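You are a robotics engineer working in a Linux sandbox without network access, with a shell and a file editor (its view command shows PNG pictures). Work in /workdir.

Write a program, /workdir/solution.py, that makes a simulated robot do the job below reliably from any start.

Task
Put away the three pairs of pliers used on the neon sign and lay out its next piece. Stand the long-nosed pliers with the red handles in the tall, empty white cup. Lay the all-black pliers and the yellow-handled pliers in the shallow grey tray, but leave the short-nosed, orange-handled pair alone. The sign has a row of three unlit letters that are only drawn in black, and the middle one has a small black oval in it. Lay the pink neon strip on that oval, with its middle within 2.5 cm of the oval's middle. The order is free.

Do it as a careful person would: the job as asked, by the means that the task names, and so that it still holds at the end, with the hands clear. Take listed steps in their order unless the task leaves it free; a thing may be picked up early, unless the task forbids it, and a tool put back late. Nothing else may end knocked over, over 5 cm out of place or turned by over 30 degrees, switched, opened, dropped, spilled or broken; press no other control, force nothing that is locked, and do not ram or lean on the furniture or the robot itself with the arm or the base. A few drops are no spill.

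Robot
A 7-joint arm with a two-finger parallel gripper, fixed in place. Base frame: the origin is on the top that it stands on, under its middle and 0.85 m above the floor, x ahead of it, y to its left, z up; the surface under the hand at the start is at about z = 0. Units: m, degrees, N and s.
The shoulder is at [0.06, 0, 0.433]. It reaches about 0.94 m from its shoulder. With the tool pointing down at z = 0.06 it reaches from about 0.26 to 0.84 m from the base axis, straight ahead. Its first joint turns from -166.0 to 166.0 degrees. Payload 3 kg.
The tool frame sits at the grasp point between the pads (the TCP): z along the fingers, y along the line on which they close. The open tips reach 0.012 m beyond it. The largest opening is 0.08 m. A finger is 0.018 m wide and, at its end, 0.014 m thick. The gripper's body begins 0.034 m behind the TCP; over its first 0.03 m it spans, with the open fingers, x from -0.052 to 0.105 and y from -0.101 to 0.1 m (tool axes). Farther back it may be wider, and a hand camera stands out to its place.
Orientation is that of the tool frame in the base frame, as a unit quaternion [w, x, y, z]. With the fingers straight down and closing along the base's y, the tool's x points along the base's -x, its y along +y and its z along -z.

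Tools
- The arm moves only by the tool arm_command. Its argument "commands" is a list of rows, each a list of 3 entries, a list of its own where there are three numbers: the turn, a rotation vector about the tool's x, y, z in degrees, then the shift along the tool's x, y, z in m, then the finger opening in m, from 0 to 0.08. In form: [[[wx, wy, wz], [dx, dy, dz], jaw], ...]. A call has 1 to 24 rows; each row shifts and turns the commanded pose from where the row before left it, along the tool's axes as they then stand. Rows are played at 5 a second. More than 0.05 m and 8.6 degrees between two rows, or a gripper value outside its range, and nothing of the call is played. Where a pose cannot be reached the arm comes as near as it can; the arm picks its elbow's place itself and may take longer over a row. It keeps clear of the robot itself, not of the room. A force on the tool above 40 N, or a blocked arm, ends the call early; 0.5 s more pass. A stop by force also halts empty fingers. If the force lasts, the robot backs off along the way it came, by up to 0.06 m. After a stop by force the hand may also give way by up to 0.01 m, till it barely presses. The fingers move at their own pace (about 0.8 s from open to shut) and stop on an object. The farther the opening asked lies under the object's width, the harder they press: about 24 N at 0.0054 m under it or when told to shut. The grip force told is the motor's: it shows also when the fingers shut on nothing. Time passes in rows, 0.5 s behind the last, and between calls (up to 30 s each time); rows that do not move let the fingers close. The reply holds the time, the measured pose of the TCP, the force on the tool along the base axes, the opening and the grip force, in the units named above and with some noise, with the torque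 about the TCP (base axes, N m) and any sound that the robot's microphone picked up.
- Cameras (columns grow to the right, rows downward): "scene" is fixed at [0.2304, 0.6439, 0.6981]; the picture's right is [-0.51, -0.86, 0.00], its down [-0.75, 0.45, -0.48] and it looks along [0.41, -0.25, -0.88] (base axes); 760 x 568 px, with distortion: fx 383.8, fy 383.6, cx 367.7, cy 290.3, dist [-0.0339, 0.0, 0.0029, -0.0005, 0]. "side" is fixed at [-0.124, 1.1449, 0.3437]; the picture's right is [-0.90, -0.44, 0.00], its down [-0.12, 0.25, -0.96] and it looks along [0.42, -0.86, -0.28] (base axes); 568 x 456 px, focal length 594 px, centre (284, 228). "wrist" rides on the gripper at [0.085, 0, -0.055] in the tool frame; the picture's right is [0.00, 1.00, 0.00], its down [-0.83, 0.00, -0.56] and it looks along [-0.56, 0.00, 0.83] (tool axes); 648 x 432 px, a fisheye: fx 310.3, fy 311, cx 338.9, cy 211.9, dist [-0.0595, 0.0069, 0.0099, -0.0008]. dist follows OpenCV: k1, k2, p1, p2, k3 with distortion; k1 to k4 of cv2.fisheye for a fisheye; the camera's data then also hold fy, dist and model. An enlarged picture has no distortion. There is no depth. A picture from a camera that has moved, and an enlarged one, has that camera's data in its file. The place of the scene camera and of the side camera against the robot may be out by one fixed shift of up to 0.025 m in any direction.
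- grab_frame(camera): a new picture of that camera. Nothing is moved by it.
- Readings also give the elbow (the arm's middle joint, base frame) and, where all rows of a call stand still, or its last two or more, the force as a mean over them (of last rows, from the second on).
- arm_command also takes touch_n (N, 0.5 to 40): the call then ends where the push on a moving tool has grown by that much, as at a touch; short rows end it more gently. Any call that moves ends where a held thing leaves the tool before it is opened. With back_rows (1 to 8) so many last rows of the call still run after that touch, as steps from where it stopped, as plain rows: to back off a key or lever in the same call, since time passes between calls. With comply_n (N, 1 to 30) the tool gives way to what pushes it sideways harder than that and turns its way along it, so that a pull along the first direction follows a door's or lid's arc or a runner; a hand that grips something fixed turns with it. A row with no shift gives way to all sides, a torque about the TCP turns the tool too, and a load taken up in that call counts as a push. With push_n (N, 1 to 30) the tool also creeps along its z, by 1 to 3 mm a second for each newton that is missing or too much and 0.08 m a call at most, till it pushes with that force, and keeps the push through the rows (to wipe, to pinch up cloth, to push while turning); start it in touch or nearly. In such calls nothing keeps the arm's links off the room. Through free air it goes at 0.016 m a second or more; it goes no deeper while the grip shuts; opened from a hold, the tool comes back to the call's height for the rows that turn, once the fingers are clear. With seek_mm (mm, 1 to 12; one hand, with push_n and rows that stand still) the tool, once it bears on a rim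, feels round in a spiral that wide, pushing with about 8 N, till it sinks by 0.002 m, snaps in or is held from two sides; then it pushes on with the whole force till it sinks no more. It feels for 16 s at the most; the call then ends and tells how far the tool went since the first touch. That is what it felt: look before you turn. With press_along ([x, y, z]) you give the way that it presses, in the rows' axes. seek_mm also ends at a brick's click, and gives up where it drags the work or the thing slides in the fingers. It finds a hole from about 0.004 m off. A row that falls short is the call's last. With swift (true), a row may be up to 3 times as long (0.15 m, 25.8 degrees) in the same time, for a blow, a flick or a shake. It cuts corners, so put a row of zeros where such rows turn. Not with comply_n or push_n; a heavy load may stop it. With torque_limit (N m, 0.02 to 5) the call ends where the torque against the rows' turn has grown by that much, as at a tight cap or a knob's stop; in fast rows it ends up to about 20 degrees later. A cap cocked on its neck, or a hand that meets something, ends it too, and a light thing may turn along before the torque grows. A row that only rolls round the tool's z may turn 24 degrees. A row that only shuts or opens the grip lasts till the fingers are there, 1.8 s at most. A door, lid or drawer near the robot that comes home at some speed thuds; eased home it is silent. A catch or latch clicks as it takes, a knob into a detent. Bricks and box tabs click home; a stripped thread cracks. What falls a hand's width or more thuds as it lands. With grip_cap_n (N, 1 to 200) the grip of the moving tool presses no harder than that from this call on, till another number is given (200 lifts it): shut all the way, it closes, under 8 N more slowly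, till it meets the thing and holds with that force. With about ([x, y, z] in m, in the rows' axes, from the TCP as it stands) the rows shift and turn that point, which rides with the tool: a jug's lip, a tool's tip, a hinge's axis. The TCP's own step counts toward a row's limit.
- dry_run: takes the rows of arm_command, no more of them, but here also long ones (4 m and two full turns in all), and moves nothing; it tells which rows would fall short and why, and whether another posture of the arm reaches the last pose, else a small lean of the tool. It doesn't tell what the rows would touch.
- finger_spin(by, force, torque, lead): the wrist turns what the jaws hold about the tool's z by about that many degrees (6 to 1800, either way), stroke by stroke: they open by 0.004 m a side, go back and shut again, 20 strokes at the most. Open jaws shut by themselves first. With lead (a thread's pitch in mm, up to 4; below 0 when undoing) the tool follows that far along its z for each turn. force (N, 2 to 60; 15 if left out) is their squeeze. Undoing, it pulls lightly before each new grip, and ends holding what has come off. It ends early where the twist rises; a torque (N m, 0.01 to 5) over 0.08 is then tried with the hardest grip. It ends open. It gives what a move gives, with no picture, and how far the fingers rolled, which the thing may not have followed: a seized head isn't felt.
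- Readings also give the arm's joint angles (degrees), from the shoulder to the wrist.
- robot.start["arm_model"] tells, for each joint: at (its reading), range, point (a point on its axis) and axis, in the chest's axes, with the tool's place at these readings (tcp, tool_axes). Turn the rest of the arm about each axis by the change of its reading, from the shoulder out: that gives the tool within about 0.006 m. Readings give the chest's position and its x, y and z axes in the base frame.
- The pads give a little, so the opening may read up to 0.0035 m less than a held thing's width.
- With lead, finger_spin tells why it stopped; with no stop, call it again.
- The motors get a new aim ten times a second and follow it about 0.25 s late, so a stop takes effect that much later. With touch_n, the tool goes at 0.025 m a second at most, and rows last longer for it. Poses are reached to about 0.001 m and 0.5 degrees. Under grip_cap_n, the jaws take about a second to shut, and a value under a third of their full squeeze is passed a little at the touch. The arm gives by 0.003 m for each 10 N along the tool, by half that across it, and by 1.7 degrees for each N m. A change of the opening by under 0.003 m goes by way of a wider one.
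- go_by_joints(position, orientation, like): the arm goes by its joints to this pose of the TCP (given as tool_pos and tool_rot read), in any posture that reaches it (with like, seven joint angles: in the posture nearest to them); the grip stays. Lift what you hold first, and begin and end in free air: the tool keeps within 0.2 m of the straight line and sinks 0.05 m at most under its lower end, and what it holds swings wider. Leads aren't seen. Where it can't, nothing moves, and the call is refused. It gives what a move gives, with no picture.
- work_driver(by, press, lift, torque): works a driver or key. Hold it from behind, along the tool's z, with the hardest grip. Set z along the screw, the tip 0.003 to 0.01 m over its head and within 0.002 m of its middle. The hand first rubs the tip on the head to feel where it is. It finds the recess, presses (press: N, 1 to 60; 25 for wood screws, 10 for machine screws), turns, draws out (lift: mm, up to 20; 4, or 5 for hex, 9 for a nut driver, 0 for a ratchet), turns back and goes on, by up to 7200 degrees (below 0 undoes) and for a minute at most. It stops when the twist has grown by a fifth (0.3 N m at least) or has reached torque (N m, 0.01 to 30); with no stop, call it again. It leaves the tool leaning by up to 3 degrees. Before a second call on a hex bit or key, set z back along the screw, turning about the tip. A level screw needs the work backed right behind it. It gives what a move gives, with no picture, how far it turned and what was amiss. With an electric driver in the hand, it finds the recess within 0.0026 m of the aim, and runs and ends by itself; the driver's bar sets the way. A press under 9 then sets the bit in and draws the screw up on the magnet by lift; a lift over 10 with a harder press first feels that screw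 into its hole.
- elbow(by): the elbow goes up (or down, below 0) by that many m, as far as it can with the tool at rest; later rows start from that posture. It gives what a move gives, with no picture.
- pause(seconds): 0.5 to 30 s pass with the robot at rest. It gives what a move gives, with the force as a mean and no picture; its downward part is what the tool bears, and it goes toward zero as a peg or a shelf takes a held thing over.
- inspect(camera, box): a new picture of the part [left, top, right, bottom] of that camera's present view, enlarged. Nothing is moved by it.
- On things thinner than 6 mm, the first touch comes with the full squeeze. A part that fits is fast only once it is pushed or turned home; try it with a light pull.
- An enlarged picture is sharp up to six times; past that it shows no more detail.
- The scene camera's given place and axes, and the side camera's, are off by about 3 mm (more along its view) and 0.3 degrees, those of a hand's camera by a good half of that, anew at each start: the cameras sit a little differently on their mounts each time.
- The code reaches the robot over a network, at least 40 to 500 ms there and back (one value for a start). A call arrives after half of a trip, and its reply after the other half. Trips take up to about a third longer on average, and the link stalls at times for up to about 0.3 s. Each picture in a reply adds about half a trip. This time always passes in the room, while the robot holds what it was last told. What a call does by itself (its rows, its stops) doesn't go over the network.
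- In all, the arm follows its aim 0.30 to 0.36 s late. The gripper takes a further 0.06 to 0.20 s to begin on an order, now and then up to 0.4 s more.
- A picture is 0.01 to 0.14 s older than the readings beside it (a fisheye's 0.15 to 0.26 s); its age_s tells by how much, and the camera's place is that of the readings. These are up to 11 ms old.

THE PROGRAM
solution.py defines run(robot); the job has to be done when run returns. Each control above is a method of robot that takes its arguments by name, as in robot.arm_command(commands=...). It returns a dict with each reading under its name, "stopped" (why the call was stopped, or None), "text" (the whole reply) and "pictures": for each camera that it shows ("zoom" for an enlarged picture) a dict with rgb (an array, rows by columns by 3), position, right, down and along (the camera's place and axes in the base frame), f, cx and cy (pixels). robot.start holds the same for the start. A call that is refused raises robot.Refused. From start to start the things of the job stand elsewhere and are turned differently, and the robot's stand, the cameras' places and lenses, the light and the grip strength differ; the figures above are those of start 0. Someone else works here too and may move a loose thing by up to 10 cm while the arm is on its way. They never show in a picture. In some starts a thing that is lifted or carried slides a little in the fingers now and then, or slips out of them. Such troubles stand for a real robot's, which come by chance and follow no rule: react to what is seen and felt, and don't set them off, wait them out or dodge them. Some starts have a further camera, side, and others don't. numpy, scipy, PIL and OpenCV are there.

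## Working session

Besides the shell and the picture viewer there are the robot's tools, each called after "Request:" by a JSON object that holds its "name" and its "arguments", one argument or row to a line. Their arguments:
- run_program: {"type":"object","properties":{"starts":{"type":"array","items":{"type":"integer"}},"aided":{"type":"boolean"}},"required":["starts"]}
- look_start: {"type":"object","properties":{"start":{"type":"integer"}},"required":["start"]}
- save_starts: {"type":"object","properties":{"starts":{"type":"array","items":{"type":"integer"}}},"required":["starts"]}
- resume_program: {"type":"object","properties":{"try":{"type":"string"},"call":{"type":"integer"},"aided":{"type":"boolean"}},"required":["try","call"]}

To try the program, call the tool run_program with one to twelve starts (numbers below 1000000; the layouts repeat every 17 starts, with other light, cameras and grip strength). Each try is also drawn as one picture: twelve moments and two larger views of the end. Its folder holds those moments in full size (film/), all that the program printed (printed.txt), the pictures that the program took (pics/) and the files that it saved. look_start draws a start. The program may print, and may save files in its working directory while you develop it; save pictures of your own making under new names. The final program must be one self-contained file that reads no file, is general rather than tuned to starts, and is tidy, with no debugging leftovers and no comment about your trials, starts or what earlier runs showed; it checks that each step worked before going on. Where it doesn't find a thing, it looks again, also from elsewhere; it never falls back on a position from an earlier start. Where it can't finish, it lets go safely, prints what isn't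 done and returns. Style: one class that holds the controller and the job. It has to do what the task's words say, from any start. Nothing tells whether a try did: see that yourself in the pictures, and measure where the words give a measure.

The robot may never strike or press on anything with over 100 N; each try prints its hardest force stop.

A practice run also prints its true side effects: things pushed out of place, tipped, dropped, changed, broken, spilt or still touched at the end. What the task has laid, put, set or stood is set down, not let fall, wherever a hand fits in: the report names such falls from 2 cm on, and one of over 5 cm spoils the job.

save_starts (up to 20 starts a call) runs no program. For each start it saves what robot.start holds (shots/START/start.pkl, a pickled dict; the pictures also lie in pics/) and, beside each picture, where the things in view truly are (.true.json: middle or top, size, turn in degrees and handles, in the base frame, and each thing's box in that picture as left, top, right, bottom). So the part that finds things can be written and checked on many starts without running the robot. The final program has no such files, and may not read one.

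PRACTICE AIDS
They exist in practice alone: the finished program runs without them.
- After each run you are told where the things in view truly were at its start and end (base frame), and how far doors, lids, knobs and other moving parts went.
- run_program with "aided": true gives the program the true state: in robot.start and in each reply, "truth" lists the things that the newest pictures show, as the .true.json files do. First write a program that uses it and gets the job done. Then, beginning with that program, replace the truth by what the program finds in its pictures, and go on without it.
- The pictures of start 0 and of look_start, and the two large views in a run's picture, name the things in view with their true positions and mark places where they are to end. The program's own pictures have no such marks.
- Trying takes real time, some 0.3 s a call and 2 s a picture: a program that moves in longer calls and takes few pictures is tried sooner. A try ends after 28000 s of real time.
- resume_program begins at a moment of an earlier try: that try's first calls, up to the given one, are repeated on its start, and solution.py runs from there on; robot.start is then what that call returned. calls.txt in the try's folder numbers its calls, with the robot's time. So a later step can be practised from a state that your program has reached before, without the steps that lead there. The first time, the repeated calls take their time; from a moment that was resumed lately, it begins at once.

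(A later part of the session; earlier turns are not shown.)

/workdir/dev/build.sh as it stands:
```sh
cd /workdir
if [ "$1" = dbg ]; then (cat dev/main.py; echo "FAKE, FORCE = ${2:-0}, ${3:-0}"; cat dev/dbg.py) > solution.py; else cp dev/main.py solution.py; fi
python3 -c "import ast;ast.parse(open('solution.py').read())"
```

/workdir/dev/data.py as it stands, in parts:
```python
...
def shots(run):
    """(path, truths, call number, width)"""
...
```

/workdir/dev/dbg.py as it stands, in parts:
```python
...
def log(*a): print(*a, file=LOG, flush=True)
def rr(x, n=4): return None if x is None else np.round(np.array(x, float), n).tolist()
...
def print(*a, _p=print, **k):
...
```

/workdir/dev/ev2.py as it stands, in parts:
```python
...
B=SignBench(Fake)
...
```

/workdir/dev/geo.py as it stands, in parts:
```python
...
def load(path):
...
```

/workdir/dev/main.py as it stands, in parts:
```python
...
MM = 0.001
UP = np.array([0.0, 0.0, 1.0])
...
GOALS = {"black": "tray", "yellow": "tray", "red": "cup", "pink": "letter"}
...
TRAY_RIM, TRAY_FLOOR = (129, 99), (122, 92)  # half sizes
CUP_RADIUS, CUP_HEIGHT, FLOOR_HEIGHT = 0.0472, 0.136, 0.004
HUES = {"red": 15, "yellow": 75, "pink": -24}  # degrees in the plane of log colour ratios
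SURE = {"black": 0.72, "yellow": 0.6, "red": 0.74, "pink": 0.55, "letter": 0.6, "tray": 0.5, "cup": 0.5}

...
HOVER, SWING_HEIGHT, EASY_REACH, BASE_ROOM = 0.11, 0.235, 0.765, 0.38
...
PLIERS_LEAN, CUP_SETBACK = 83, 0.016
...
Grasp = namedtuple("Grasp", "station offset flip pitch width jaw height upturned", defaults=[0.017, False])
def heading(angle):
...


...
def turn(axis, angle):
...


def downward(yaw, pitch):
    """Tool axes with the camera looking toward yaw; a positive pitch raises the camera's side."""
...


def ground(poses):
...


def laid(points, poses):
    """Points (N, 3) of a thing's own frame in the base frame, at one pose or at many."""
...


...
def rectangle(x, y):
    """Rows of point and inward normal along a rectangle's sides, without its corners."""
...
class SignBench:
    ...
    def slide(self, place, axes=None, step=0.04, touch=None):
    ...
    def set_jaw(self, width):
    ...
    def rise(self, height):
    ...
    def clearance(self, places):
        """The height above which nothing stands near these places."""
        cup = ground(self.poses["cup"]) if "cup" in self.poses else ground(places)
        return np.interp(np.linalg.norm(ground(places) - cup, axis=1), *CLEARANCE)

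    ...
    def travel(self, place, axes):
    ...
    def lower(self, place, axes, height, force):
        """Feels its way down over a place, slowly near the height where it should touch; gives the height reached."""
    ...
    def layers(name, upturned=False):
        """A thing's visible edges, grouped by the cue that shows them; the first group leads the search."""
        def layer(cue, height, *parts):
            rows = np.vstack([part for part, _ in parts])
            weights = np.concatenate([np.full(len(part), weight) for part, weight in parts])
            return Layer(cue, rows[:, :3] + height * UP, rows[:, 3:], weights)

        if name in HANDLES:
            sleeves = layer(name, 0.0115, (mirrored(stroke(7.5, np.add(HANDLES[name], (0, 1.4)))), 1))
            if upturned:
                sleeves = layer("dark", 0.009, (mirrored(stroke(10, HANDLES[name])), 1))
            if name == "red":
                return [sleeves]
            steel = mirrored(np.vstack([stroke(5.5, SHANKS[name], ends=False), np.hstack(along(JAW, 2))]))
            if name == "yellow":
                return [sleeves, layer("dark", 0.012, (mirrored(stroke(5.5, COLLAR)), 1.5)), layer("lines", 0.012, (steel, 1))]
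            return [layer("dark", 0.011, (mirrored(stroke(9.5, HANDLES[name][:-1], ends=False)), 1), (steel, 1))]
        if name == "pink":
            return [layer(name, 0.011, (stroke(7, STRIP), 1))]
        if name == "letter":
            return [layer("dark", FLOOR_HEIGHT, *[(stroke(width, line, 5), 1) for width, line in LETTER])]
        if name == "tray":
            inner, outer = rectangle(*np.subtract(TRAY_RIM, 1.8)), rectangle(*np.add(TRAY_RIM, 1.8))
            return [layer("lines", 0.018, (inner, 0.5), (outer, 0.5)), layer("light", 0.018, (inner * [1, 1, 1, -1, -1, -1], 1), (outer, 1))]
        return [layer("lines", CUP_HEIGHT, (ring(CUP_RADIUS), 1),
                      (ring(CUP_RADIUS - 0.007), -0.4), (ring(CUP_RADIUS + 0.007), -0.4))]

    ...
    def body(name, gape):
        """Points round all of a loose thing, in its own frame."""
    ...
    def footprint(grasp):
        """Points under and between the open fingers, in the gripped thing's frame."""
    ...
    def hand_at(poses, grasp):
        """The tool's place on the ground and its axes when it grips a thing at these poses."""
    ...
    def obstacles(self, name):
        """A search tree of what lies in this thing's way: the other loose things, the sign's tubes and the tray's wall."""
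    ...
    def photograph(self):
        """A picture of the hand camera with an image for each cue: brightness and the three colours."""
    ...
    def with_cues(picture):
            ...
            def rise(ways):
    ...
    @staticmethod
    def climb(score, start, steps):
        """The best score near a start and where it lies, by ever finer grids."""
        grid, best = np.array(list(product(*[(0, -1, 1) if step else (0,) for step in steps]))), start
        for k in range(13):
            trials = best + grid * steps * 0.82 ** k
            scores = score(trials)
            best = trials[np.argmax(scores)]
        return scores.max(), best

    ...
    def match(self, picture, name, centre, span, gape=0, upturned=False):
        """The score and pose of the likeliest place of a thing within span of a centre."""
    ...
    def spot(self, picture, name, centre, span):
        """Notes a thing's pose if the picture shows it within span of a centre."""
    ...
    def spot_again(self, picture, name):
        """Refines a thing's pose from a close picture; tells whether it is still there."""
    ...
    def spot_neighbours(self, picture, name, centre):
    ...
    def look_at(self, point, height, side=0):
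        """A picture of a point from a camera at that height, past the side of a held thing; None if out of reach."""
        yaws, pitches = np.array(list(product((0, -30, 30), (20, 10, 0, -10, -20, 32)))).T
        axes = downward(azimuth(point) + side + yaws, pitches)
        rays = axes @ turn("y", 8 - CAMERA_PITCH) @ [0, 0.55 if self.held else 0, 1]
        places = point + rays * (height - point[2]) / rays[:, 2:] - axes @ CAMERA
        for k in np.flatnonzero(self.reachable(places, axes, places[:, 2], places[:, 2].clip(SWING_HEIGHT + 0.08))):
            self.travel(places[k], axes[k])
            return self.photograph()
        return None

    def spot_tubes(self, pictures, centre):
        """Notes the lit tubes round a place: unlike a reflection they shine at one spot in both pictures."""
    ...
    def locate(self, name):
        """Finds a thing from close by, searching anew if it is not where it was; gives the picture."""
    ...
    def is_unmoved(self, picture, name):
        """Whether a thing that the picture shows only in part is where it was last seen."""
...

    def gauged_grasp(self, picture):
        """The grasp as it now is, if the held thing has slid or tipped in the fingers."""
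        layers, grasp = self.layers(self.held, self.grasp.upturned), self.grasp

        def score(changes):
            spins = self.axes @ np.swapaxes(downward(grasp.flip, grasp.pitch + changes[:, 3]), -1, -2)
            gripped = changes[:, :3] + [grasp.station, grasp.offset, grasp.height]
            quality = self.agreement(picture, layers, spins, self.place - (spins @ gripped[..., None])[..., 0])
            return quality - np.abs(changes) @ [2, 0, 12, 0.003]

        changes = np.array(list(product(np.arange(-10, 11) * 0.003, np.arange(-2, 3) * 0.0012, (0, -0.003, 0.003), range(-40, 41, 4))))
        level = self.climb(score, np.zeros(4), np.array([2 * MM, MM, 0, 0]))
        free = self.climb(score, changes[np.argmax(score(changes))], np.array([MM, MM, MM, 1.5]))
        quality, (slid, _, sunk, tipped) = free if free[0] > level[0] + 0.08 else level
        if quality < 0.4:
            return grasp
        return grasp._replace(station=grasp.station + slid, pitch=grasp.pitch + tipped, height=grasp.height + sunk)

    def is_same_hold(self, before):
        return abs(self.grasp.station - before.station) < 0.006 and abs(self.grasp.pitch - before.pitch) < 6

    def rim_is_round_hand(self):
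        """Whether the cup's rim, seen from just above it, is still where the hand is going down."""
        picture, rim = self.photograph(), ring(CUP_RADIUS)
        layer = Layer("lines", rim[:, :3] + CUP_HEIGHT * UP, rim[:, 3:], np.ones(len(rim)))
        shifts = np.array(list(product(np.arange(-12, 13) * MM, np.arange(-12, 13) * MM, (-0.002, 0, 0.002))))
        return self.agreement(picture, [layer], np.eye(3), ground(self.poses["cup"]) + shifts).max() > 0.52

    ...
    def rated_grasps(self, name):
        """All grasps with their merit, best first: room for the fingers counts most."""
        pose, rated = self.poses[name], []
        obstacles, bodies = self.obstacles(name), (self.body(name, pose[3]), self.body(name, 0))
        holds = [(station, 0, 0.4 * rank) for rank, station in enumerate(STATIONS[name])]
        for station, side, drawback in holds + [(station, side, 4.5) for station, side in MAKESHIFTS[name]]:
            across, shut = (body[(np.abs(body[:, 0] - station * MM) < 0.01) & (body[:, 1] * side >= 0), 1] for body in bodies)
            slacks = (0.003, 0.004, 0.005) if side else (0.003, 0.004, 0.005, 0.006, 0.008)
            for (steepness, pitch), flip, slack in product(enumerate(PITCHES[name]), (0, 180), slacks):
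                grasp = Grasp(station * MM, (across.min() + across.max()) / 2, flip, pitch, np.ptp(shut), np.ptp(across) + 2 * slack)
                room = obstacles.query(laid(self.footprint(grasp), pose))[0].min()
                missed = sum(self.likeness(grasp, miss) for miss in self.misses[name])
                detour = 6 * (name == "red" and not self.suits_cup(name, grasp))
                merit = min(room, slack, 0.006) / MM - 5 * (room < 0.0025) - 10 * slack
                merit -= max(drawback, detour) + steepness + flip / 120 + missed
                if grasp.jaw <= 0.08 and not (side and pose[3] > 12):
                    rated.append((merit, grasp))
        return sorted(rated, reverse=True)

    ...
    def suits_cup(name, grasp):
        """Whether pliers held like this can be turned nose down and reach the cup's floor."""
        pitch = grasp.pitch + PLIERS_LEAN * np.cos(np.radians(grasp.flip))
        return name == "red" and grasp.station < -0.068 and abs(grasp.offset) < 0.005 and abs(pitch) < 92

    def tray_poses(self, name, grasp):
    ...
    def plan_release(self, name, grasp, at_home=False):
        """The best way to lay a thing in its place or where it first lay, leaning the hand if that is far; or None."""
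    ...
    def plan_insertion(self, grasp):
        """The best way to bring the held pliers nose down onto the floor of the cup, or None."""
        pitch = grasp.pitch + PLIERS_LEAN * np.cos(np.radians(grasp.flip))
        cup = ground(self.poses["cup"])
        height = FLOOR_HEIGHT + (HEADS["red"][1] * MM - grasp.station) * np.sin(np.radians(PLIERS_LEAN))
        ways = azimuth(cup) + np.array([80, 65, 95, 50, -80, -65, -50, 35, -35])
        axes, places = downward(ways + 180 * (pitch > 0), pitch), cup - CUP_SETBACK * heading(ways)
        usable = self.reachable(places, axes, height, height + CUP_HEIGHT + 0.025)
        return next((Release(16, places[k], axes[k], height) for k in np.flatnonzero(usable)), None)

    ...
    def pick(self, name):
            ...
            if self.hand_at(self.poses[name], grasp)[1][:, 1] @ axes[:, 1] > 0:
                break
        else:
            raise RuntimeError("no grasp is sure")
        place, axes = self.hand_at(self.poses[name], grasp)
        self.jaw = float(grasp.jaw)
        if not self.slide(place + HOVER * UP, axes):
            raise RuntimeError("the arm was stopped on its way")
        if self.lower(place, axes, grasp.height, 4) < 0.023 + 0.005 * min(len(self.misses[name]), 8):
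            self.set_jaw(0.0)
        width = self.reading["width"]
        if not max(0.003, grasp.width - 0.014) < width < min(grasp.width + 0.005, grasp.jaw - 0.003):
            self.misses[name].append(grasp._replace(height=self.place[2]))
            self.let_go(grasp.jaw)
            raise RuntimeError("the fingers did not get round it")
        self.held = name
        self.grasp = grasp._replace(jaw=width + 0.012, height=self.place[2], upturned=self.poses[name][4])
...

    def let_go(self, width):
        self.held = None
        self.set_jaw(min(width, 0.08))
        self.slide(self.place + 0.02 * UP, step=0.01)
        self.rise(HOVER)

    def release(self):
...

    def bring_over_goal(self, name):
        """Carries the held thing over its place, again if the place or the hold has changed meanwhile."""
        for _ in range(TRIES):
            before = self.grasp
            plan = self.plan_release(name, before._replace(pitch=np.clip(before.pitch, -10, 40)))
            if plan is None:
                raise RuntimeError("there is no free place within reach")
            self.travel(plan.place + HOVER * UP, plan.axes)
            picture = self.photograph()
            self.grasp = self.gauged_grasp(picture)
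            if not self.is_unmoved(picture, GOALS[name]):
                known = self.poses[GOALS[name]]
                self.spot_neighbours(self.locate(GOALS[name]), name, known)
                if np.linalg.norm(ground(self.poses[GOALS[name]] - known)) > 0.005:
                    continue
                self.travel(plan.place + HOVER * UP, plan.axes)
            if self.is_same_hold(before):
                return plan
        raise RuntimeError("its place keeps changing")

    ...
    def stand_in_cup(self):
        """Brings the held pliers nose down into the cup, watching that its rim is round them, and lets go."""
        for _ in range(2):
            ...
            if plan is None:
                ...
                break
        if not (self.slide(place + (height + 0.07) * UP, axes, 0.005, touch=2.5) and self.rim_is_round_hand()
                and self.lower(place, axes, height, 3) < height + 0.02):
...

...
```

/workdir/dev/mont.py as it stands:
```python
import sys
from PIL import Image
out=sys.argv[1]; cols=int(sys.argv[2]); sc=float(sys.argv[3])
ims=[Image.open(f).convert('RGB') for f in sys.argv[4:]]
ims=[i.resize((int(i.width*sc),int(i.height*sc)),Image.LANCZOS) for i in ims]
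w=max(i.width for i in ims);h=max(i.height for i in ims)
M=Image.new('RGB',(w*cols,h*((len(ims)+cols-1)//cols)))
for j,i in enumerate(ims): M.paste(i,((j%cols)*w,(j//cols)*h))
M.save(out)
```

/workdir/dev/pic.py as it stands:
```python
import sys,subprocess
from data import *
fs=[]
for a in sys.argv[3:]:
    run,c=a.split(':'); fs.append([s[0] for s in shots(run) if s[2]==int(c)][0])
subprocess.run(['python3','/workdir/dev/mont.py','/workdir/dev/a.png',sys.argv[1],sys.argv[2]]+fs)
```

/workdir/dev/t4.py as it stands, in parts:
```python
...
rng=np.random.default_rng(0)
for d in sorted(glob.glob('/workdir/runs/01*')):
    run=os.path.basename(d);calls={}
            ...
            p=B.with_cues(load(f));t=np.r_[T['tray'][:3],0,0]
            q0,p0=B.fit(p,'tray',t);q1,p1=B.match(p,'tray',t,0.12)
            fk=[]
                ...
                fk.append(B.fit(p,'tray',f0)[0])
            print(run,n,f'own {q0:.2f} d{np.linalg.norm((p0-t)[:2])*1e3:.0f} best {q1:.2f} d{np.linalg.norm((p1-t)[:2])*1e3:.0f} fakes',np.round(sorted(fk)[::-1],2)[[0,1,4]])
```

```bash
cd /workdir/dev; python3 - <<'E'
p='main.py'; s=open(p).read()
def rep(a,b):
    global s
    assert s.count(a)==1,a
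    s=s.replace(a,b)
rep('''            return [layer("lines", 0.018, (inner, 0.5), (outer, 0.5)), layer("light", 0.018, (inner * [1, 1, 1, -1, -1, -1], 1), (outer, 1))]
''','''            return [layer("lines", 0.017, (rectangle(*TRAY_RIM), 1)),
                    layer("light", 0.018, (inner * [1, 1, 1, -1, -1, -1], 0.08), (outer, 0.08))]
''')
rep('"tray": 0.5,','"tray": 0.62,')
rep('''        pitch = grasp.pitch + PLIERS_LEAN * np.cos(np.radians(grasp.flip))
        return name == "red" and grasp.station < -0.068 and abs(grasp.offset) < 0.005 and abs(pitch) < 92
''','''        by_both_ends = grasp.station < -0.068 and abs(grasp.offset) < 0.005
        return name == "red" and by_both_ends and grasp.flip == 180 and grasp.pitch > PLIERS_LEAN - 92
''')
rep('''"""Whether pliers held like this can be turned nose down and reach the cup's floor."""''','''"""Whether pliers held like this can be turned nose down, in the camera's view, and reach the cup's floor."""''')
rep('''        pitch = grasp.pitch + PLIERS_LEAN * np.cos(np.radians(grasp.flip))
        cup = ground''','''        cup = ground''')
rep('downward(ways + 180 * (pitch > 0), pitch)','downward(ways, grasp.pitch - PLIERS_LEAN)')
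open(p,'w').write(s)
E
sed -i "s#runs/01\*#runs/01[234]*#;s/;q1,p1=B.match(p,'tray',t,0.12)//;s/ best {q1:.2f} d{np.linalg.norm((p1-t)\[:2\])\*1e3:.0f} fakes',np.round(sorted(fk)\[::-1\],2)\[\[0,1,4\]\])/ f{sorted(fk)[-2]:.2f},{sorted(fk)[3]:.2f}',end='; ')/;s/print(run,n,f'own /print(f'/" t4.py; OMP_NUM_THREADS=1 python3 t4.py; OMP_NUM_THREADS=1 python3 tray2.py now
```

```text
0.49 d2 f0.14,0.11; 0.56 d1 f0.12,0.08; 0.48 d3 f0.17,0.10; 0.65 d4 f0.19,0.12; 0.61 d3 f0.25,0.09; 0.36 d4 f0.23,0.09; 0.62 d5 f0.20,0.15; 0.61 d3 f0.10,0.05; 0.61 d0 f0.21,0.08; 0.40 d2 f0.18,0.10; 0.62 d2 f0.16,0.11; 0.46 d2 f0.16,0.08; 0.48 d2 f0.11,0.07; 0.59 d1 f0.16,0.11; 0.49 d5 f0.22,0.08; 0.67 d5 f0.27,0.08; 0.60 d4 f0.19,0.10; 0.43 d2 f0.17,0.10; 0.55 d2 f0.22,0.15; 0.55 d2 f0.18,0.14; 0.74 d4 f0.17,0.07; 0.40 d4 f0.17,0.10; 0.52 d3 f0.19,0.09; 0.34 d7 f0.18,0.11; 0.43 d3 f0.19,0.14; 0.50 d2 f0.26,0.18; 0.39 d1 f0.13,0.08; 0.59 d4 f0.20,0.09; 0.60 d2 f0.27,0.07; 0.58 d1 f0.13,0.05; 0.64 d4 f0.20,0.13; 0.46 d5 f0.15,0.10; 0.55 d1 f0.24,0.08; 0.49 d2 f0.27,0.12; 0.59 d5 f0.19,0.11; 0.43 d2 f0.16,0.15; 0.42 d5 f0.15,0.06; now survey true [0.79 0.81 0.83] err 7.5 false [0.48 0.48 0.48 0.48] close [0.85 0.86 0.88] err [1.7 4.6]
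```

```bash
cd /workdir/dev; cat > t6.py <<'E'
from ev2 import *
tiles=[]
for run in ('014_start10','014_start12','014_start15','013_start7','014_start11','012_start5'):
    L=open(f'/workdir/runs/{run}/log.txt').read().split('\n');calls=[]
    for l in L:
        m=re.match(r'#(\d+) PIC',l)
        if m: n=int(m[1])
        if 'GRASP yellow' in l: calls.append(n)
    S={s[2]:s for s in shots(run)};a,b=(B.with_cues(load(S[c][0])) for c in calls[:2]);t=np.r_[S[calls[0]][1]['yellow'][:3],0,0]
    B.poses={};B.spot(a,'yellow',t,0.05);B.spot_again(b,'yellow');pose=B.poses['yellow'];B.spot_tubes((a,b),ground(pose))
    ob=B.obstacles('yellow');body=B.body('yellow',pose[3]);out=[]
    for st in (-28,-33,-38,-43,-52,-62):
        ac=body[np.abs(body[:,0]-st*MM)<.01,1]
        out.append(f'{st}:'+'/'.join(f'{ob.query(laid(B.footprint(Grasp(st*MM,0,0,0,0,np.ptp(ac)+2*sl)),pose))[0].min()*1e3:.0f}' for sl in (.003,.004,.006)))
    print(run,' '.join(out))
    im=cv2.cvtColor(b['rgb'],cv2.COLOR_RGB2BGR)
    for P,col in ((B.tubes+.015*UP,(255,0,0)),(laid(B.footprint(Grasp(-.038,0,0,0,0,.06)),pose)+.005*UP,(0,255,0))):
        for q in P-b['position']:
            z=q@b['along'];cv2.circle(im,(int(q@b['right']/z*b['f']+b['cx']),int(q@b['down']/z*b['f']+b['cy'])),1,col)
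    tiles.append(im[50:450,124:524])
cv2.imwrite('a.png',np.hstack(tiles[:3]))
E
OMP_NUM_THREADS=1 python3 t6.py; grep -h "GAUGE" ../runs/01[234]*/log.txt | awk '{print $2}' | sort | uniq -c; for n in black yellow pink; do grep -h "GAUGE $n" ../runs/01[234]*/log.txt | sed 's/.*GAUGE [a-z]* //' | python3 -c "
import sys,re,json
o=[]
for l in sys.stdin:
    a=[json.loads(x) for x in re.findall(r'\[.*?\]',l)];o.append(f'{max(a[0])*100:.0f}({a[2][0]*1e3:.0f},{a[2][3]:.0f})')
print(' '.join(o))"; done
```

```text
014_start10 -28:13/12/10 -33:9/9/7 -38:6/5/4 -43:4/3/1 -52:0/1/1 -62:0/0/0
014_start12 -28:12/11/10 -33:8/7/6 -38:6/5/4 -43:3/2/1 -52:1/1/1 -62:1/0/1
014_start15 -28:13/12/10 -33:9/8/7 -38:6/5/3 -43:4/3/1 -52:1/0/1 -62:1/1/0
013_start7 -28:12/11/10 -33:8/7/6 -38:6/5/3 -43:4/3/1 -52:0/1/1 -62:1/0/1
014_start11 -28:8/8/6 -33:5/4/2 -38:4/3/1 -43:2/1/1 -52:1/1/0 -62:1/0/0
012_start5 -28:8/7/6 -33:4/4/2 -38:3/2/0 -43:1/1/1 -52:0/0/0 -62:1/1/0
     17 black
     24 pink
     25 red
     20 yellow
39(0,0) 78(-3,0) 77(1,0) 76(5,2) 82(-0,-4) 80(5,2) 72(-2,0) 75(-3,0) 82(-3,0) 72(3,0) 76(-1,0) 75(-2,-3) 71(-2,0) 75(1,0) 76(-2,0) 70(2,0) 74(3,0)
57(-1,0) 62(2,0) 60(0,0) 65(-2,0) 64(3,0) 62(1,0) 63(0,0) 65(4,0) 63(1,0) 65(-2,0) 59(-3,0) 64(0,-3) 61(0,0) 58(1,0) 59(9,0) 63(0,0) 64(1,0) 58(-3,0) 47(12,5) 60(1,0)
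79(6,0) 79(3,0) 85(3,-8) 88(-0,0) 85(3,-6) 87(-2,0) 91(2,0) 91(0,0) 65(35,-0) 79(2,0) 81(5,0) 81(4,0) 81(5,0) 84(7,0) 82(0,0) 90(1,0) 89(2,0) 78(0,0) 86(2,0) 83(7,0) 85(1,0) 90(-1,0) 86(1,0) 92(1,0)
```

View /workdir/dev/a.png

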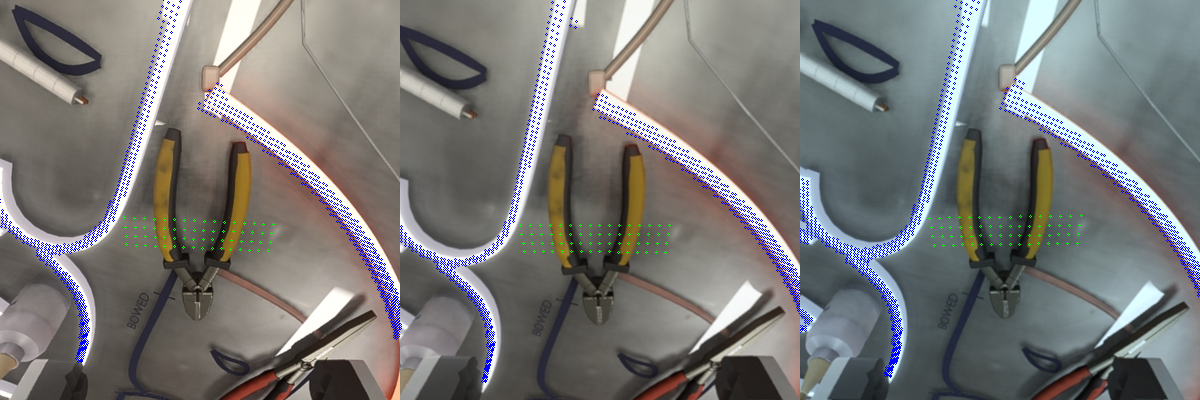

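```bash
cd /workdir; ls runs | tail -9 | tr '\n' ' '; grep -n "^SURE\|^STATIONS\|SURE\[name\] - 0.3\|range(-40" dev/main.py; for r in 014_start3 014_start13 014_start14 014_start16; do echo "== $r"; sh dev/story.sh $r 14 300 | grep -B2 -A2 "no grasp is sure\|GAUGE pink.*\[0.03" | cut -c1-120; done; grep -l "GAUGE pink.*\] \[0.03" runs/01[234]*/log.txt
```

```text
013_start9 014_start10 014_start11 014_start12 014_start13 014_start14 014_start15 014_start16 014_start3 41:SURE = {"black": 0.72, "yellow": 0.6, "red": 0.74, "pink": 0.55, "letter": 0.6, "tray": 0.62, "cup": 0.5}
44:STATIONS = {"black": (-50, -42, -58, -34, -68, -80, -92), "yellow": (-35, -43, -28, -52, -62),
580:        return self.fit(picture, name, self.poses[name])[0] > SURE[name] - 0.3
592:        changes = np.array(list(product(np.arange(-10, 11) * 0.003, np.arange(-2, 3) * 0.0012, (0, -0.003, 0.003), range(-40, 41, 4))))
== 014_start3
== 014_start13
#115 see red:0.95@0.571,0.007,309,g1
GRASP red [-0.087,0.0,180.0,25.0,0.0455,0.0592,0.017,0.0]
>>> red pliers into the cup: no grasp is sure
#120 see cup:0.72@0.184,0.694,0,g0
DONE handles 0.0
== 014_start14
== 014_start16
runs/013_start6/log.txt
```

```bash
cd /workdir; sh dev/story.sh 014_start13 95 150 | cut -c1-110 | grep -v "DONE\|see cup"; echo; sh dev/story.sh 013_start6 185 240 | cut -c1-130 | head -30; n=$(grep -B1 "GAUGE pink.*\] \[0.03" runs/013_start6/log.txt | grep -o '^#[0-9]*' | tr -d '#'); cd dev; python3 pic.py 1 0.7 013_start6:$n
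```

```text
>>> red pliers into the cup: the fingers did not get round it
    T red [0.552,0.022,0.009,-53.0,0.0]
#104 see red:0.93@0.572,0.009,309,g1
GRASP red [-0.087,0.0,180.0,25.0,0.0455,0.0585,0.017,0.0]
#109 see red:0.95@0.571,0.010,309,g1
GRASP red [-0.087,0.0,0.0,0.0,0.0455,0.0595,0.017,0.0]
GRASP red [-0.087,0.0,0.0,0.0,0.0455,0.0595,0.017,0.0]
#115 see red:0.95@0.571,0.007,309,g1
GRASP red [-0.087,0.0,180.0,25.0,0.0455,0.0592,0.017,0.0]
>>> red pliers into the cup: no grasp is sure
#124 see red:0.95@0.570,0.010,309,g0
GRASP red [-0.087,0.0,180.0,25.0,0.0455,0.0575,0.017,0.0]
#129 see red:0.95@0.571,0.010,309,g2
GRASP red [-0.082,0.0,180.0,25.0,0.0455,0.06,0.017,0.0]
#132 touch [0.5186,0.0732,0.0189]
GAUGE red [0.93,0.93] [-0.082,0.0,180.0,25.0,0.0455,0.0526,0.02,0.0] [0.0008,0.0,0.0,0.0,0.0,0.0,0.0,0.0]
RIM 0.74
#144 touch [0.2004,0.6868,0.1506]

    T red [0.056,0.528,0.084,-19.0,69.0]
#186 see cup:0.61@0.069,0.532,0,g0
DONE handles 0.109
DONE? red True
#191 see pink:0.92@0.397,0.331,90,g0
GRASP pink [0.0,-0.0018,0.0,0.0,0.0085,0.0205,0.017,0.0]
#196 see pink:0.94@0.397,0.332,90,g0
GRASP pink [0.0,-0.0018,0.0,0.0,0.0085,0.0205,0.017,0.0]
#199 touch [0.3989,0.3322,0.0165]
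GAUGE pink [0.24,0.65] [0.0,-0.0018,0.0,0.0,0.0085,0.019,0.0168,0.0] [0.0351,0.0,0.0,-0.049,0.0,0.0,0.0016,0.0
UNMOVED letter True 0.53
GAUGE pink [0.76,0.79] [0.0351,-0.0018,0.0,-0.049,0.0085,0.019,0.0184,0.0] [0.0023,0.0,0.0,0.0,0.0,0.0,0.0,0.0
UNMOVED letter True 0.48
>>> pink strip onto the oval: it slipped out of the fingers
    T pink [0.473,0.162,0.01,21.0,0.0]
#214 see pink:0.9@0.475,0.162,20,g0
GRASP pink [0.0,-0.0018,0.0,0.0,0.0085,0.0205,0.017,0.0]
#219 see pink:0.94@0.476,0.163,21,g0
GRASP pink [0.0,-0.0018,0.0,0.0,0.0085,0.0205,0.017,0.0]
#222 touch [0.4771,0.1616,0.0165]
GAUGE pink [0.78,0.81] [0.0,-0.0018,0.0,0.0,0.0085,0.0198,0.0175,0.0] [0.0052,0.0,0.0,0.0,0.0,0.0,0.0,0.0]
UNMOVED letter True 0.55
#230 touch [0.4967,0.1713,0.0175]
    T pink [0.492,0.171,0.01,33.0,1.0]
#239 see letter:0.84@0.496,0.172,89,g0 pink:0.9@0.494,0.172,33,g0
DONE? pink TrueTraceback (most recent call last):
  File "/workdir/dev/pic.py", line 5, in <module>
    run,c=a.split(':'); fs.append([s[0] for s in shots(run) if s[2]==int(c)][0])
    ^^^^^
ValueError: not enough values to unpack (expected 2, got 1)
```

View /workdir/dev/a.png

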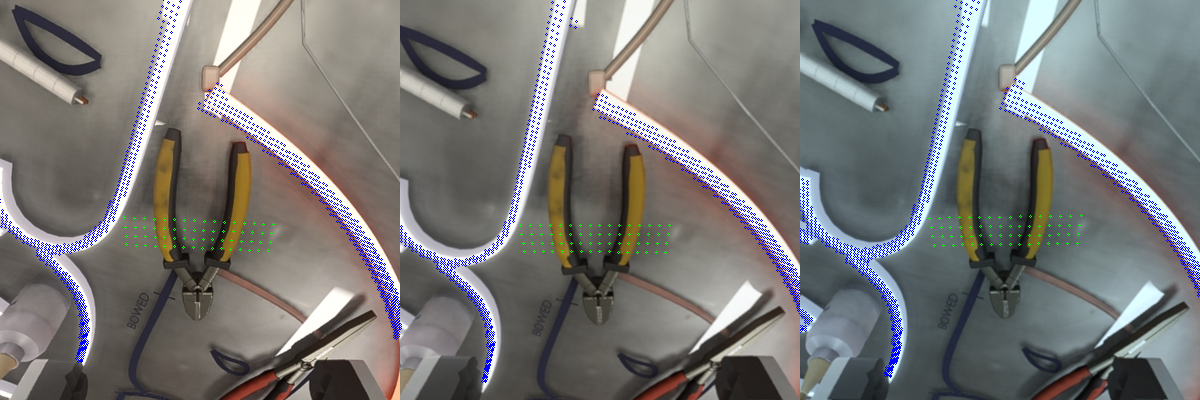

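```bash
cd /workdir; sed -n '/^#201 /,/^#211 /p' runs/013_start6/log.txt | grep -v "match\|PIC" | cut -c1-150; echo; sed -n '/^#75 /,/^#91 /p' runs/014_start3/log.txt | grep -v "match\|PIC" | cut -c1-150
```

```text
#201 arm t=502.2 [0.3987, 0.333, 0.0168] w 0.007 g34.0  
#202 arm t=503.9 [0.399, 0.332, 0.0469] w 0.007 g34.5  
      TRUE pink [0.399, 0.274, 0.04, 88.0, 0.0] rel 0.0584
#203 arm t=508.1 [0.4967, 0.172, 0.1106] w 0.0068 g34.2  
      TRUE pink [0.446, 0.144, 0.103, 26.0, 0.0] rel 0.0584
   GAUGE pink [0.24, 0.65] [0.0, -0.0018, 0.0, 0.0, 0.0085, 0.019, 0.0168, 0.0] [0.0351, 0.0, 0.0, -0.049, 0.0, 0.0, 0.0016, 0.0]
   UNMOVED letter True 0.53
#206 arm t=512.6 [0.5267, 0.1883, 0.1092] w 0.0068 g33.8  
      TRUE pink [0.475, 0.16, 0.102, 26.0, 1.0] rel 0.0594
   GAUGE pink [0.76, 0.79] [0.0351, -0.0018, 0.0, -0.049, 0.0085, 0.019, 0.0184, 0.0] [0.0023, 0.0, 0.0, 0.0, 0.0, 0.0, 0.0, 0.0]
   UNMOVED letter True 0.48
#209 arm t=519.1 [0.5257, 0.1885, 0.037] w 0.0001 g26.3  
      TRUE pink [0.473, 0.162, 0.01, 21.0, 0.0] rel 0.0649
>>> pink strip onto the oval: it slipped out of the fingers
#210 arm t=521.6 [0.5257, 0.1883, 0.037] w 0.0801   
#211 arm t=524.1 [0.5258, 0.1872, 0.2388] w 0.0801   

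#75 arm t=195.7 [0.5698, -0.0271, 0.0177] w 0.0427 g40.6  
      TRUE yellow [0.576, -0.03, 0.009, 113.0, 0.0] rel 0.0111
#76 arm t=197.3 [0.5699, -0.027, 0.0477] w 0.0427 g40.9  
      TRUE yellow [0.576, -0.03, 0.039, 113.0, 0.0] rel 0.011
#77 arm t=204.1 [0.3467, 0.7043, 0.1105] w 0.0372 g40.2  
      TRUE yellow [0.35, 0.722, 0.1, -122.0, 6.0] rel 0.0208
#78 arm t=205.2 [0.3467, 0.7042, 0.1102] w 0.0372 g40.2  
   GAUGE yellow [0.35, 0.47] [-0.028, 0.0, 0.0, 0.0, 0.0475, 0.0547, 0.0177, 0.0] [0.0119, 0.0, 0.0, 5.026, 0.0, 0.0, -0.0, 0.0]
   UNMOVED tray False 0.17
#81 arm t=213.0 [0.4789, 0.5922, 0.1153] w 0.0352 g40.3  
      TRUE yellow [0.499, 0.583, 0.104, 140.0, 7.0] rel 0.0248
#82 arm t=218.7 [0.5775, 0.508, 0.3259] w 0.0353 g40.9  
      TRUE yellow [0.573, 0.487, 0.314, 63.0, 9.0] rel 0.0246
#85 arm t=228.0 [0.4827, 0.589, 0.1169] w 0.0353 g40.2  
      TRUE yellow [0.501, 0.578, 0.105, 134.0, 9.0] rel 0.0244
#86 arm t=232.8 [0.3463, 0.7059, 0.1089] w 0.0353 g41.0  
      TRUE yellow [0.352, 0.726, 0.097, -122.0, 10.0] rel 0.024
#87 arm t=235.7 [0.3438, 0.7021, 0.1102] w 0.0353 g40.7  
      TRUE yellow [0.359, 0.717, 0.1, -151.0, 5.0] rel 0.0236
   GAUGE yellow [0.58, 0.6] [-0.0161, 0.0, 0.0, 5.026, 0.0475, 0.0547, 0.0177, 0.0] [0.001, 0.0, 0.0, 0.0, 0.0, 0.0, 0.0, 0.0]
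   UNMOVED tray False 0.18
#90 arm t=239.7 [0.3647, 0.6839, 0.1118] w 0.0 g28.6 stopped in row 6: the held thing left the tool F[1.3, 0.3, 0.2] 
      TRUE yellow [0.411, 0.735, 0.009, -135.0, 0.0] rel 0.1238
>>> yellow pliers into the tray: it slipped out of the fingers
#91 arm t=241.8 [0.3651, 0.6844, 0.1118] w 0.0801   
```

```bash
cd /workdir/dev; cp main.py main_014.py; python3 - <<'E'
p='main.py'; s=open(p).read()
def rep(a,b):
    global s
    assert s.count(a)==1,a
    s=s.replace(a,b)
rep('"yellow": (-35, -43, -28, -52, -62),','"yellow": (-37, -43, -32, -52, -62, -27),')
rep('min(room, slack, 0.006) / MM','min(room, slack, 0.005) / MM')
rep('SURE[name] - 0.3\n','SURE[name] - 0.33\n')
rep('''    def gauged_grasp(self, picture):
        """The grasp as it now is, if the held thing has slid or tipped in the fingers."""
        layers, grasp = self.layers(self.held, self.grasp.upturned), self.grasp
''','''    def gauged_grasp(self, picture, name, grasp):
        """The grasp as the picture shows it, in case the thing has slid or tipped; None if it is not seen in the fingers."""
        layers = self.layers(name, grasp.upturned)
''')
rep('range(-40, 41, 4))))','range(-60, 61, 5))))')
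rep('''            return grasp
        return grasp._replace(station=grasp.station + slid''','''            return None
        return grasp._replace(station=grasp.station + slid''')
a=s.index('    def is_same_hold'); b=s.index('    def rim_is_round_hand')
s=s[:a]+s[b:]
a=s.index('        if self.lower(place, axes, grasp.height, 4) <'); b=s.index('    def let_go')
s=s[:a]+'''        hold = self.grip(name, grasp, place, axes)
        if hold is None:
            self.misses[name].append(grasp._replace(height=self.place[2]))
            self.let_go(grasp.jaw)
            raise RuntimeError("the fingers did not get round it")
        self.held, self.grasp, self.misses[name] = name, hold, []
        self.slide(self.place + 0.03 * UP, step=0.01)

    def grip(self, name, grasp, place, axes):
        """Goes down and shuts the fingers; gives the hold if depth, opening and picture all bear it out."""
        misses = len(self.misses[name])
        if self.lower(place, axes, grasp.height, 4) > 0.023 + 0.005 * min(misses, 8):
            return None
        self.set_jaw(0.0)
        width = self.reading["width"]
        if not max(0.003, grasp.width - 0.014) < width < min(grasp.width + 0.005, grasp.jaw - 0.003):
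            return None
        hold = grasp._replace(jaw=width + 0.012, height=self.place[2], upturned=self.poses[name][4])
        seen = self.gauged_grasp(self.photograph(), name, hold)
        return hold if seen and abs(seen.station - hold.station) < 0.012 or misses > 2 else None

'''+s[b:]
a=s.index('    def bring_over_goal'); b=s.index('        if not (self.slide(place + (height + 0.07)')
s=s[:a]+'''    def corrected(self, plan, picture):
        """The plan's place, axes and height, amended for how the held thing has slid or tipped on the way."""
        before = self.grasp
        self.grasp = self.gauged_grasp(picture, self.held, before) or before
        lengthwise = plan.axes @ downward(before.flip, before.pitch)[0]
        shift = (self.grasp.station - before.station) * lengthwise
        tip = np.clip(self.grasp.pitch, -15, 40) - np.clip(before.pitch, -15, 40)
        return plan.place + ground(shift), plan.axes @ turn("y", tip), plan.height + shift[2]

    def lay(self, name, leeway):
        """Sets the held thing down in the tray or on the oval."""
        for looked_again in (False, True):
            plan = self.plan_release(name, self.grasp._replace(pitch=np.clip(self.grasp.pitch, -15, 40)))
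            if plan is None:
                raise RuntimeError("there is no free place within reach")
            self.travel(plan.place + HOVER * UP, plan.axes)
            picture = self.photograph()
            if looked_again or self.is_unmoved(picture, GOALS[name]):
                break
            self.spot_neighbours(self.locate(GOALS[name]), name, plan.place)
        place, axes, height = self.corrected(plan, picture)
        if self.lower(place, axes, height, 3) > height + 0.008 + leeway:
            self.rise(HOVER)
            self.spot_neighbours(self.locate(GOALS[name]), name, place)
            raise RuntimeError("something is in the way")
        self.release()

    def stand_in_cup(self):
        """Brings the held pliers nose down into the cup, watching that its rim is round them, and lets go."""
        plan = self.plan_insertion(self.grasp)
        if plan is None:
            raise LookupError("the cup is out of reach")
        above = plan.place + (plan.height + CUP_HEIGHT + 0.025) * UP
        self.travel(above, plan.axes)
        place, axes, height = self.corrected(plan, self.photograph())
'''+s[b:]
open(p,'w').write(s)
p='dbg.py'; s=open(p).read()
a=s.index('    def gauged_grasp'); b=s.index('    def climb')
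s=s[:a]+'''    def gauged_grasp(s, p, name, grasp):
        s.q = []; g = super().gauged_grasp(p, name, grasp); d = np.subtract(g or grasp, grasp)
        log('   GAUGE', name, 'held' if s.held else 'grip', rr(s.q, 2), 'slid', rr(d[0] * 1e3, 0), 'tip', rr(d[3], 0), 'sunk', rr(d[6] * 1e3, 0)); return g
'''+s[b:]
open(p,'w').write(s)
E
sed -n '/def stand_in_cup/,/def put_back/p' main.py; cat > t5.py <<'E'
from ev2 import *
for flip,pitch in ((0,0),(180,25),(0,20)):
    g=Grasp(-.05,0,flip,pitch,0,0);pose=np.array([.5,.1,40.,0,0]);pl,ax=B.hand_at(pose,g)
    print((ax@downward(flip,pitch)[0]).round(3),heading(40.).round(3))
g=Grasp(-.087,0,180,25,0,0);B.poses['cup']=np.array([.1,.6,0,0,0]);P=B.plan_insertion(g);print((P.axes@downward(180,25)[0]).round(3),P.height)
E
python3 t5.py
```

```text
    def stand_in_cup(self):
        """Brings the held pliers nose down into the cup, watching that its rim is round them, and lets go."""
        plan = self.plan_insertion(self.grasp)
        if plan is None:
            raise LookupError("the cup is out of reach")
        above = plan.place + (plan.height + CUP_HEIGHT + 0.025) * UP
        self.travel(above, plan.axes)
        place, axes, height = self.corrected(plan, self.photograph())
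        if not (self.slide(place + (height + 0.07) * UP, axes, 0.005, touch=2.5) and self.rim_is_round_hand()
                and self.lower(place, axes, height, 3) < height + 0.02):
            self.slide(above, axes, 0.01)
            self.locate("cup")
            raise RuntimeError("the nose did not go into the cup")
        self.slide(self.place + 0.003 * UP)
        self.held = None
        self.poses.pop("red")
        self.leads["red"] = [place]
        self.set_jaw(self.grasp.jaw + 0.003)
        self.slide(self.place - 0.06 * axes[:, 2] + 0.02 * UP, step=0.01)
        self.rise(above[2])

    def put_back(self):
[0.766 0.643 0.   ] [0.766 0.643 0.   ]
[0.766 0.643 0.   ] [0.766 0.643 0.   ]
[ 0.766  0.643 -0.   ] [0.766 0.643 0.   ]
[ 0.118 -0.029 -0.993] 0.15387446889783962
```

```bash
cd /workdir; sh dev/build.sh dbg; cat > dev/brief.sh <<'E'
# brief.sh RUNPREFIX : gauge, rim and check scores of each start of a run
for d in /workdir/runs/$1_*; do echo "$(basename $d | cut -d_ -f2): $(grep -h 'GAUGE\|RIM\|UNMOVED\|handles\|>>>' $d/log.txt | uniq | sed -E 's/ +GAUGE (.)[a-z]* (.)[a-z]* \[([0-9.-]+), ([0-9.-]+)\] slid ([-0-9.]+) tip ([-0-9.]+) sunk.*/\1\2:\3,\4,\5,\6/;s/\.0,/,/g;s/\.0$//;s/0\./\./g;s/ +UNMOVED (.)[a-z]* (.)[a-z]* /U\1\2/;s/ +DONE handles /h/;s/ +RIM /R/;s/>>> (.).*: .*(slipped|round|sure|way|cup|found|reach|was).*/[\1 \2]/' | tr '\n' ' ')"; done
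E
```

```text
(no output)
```

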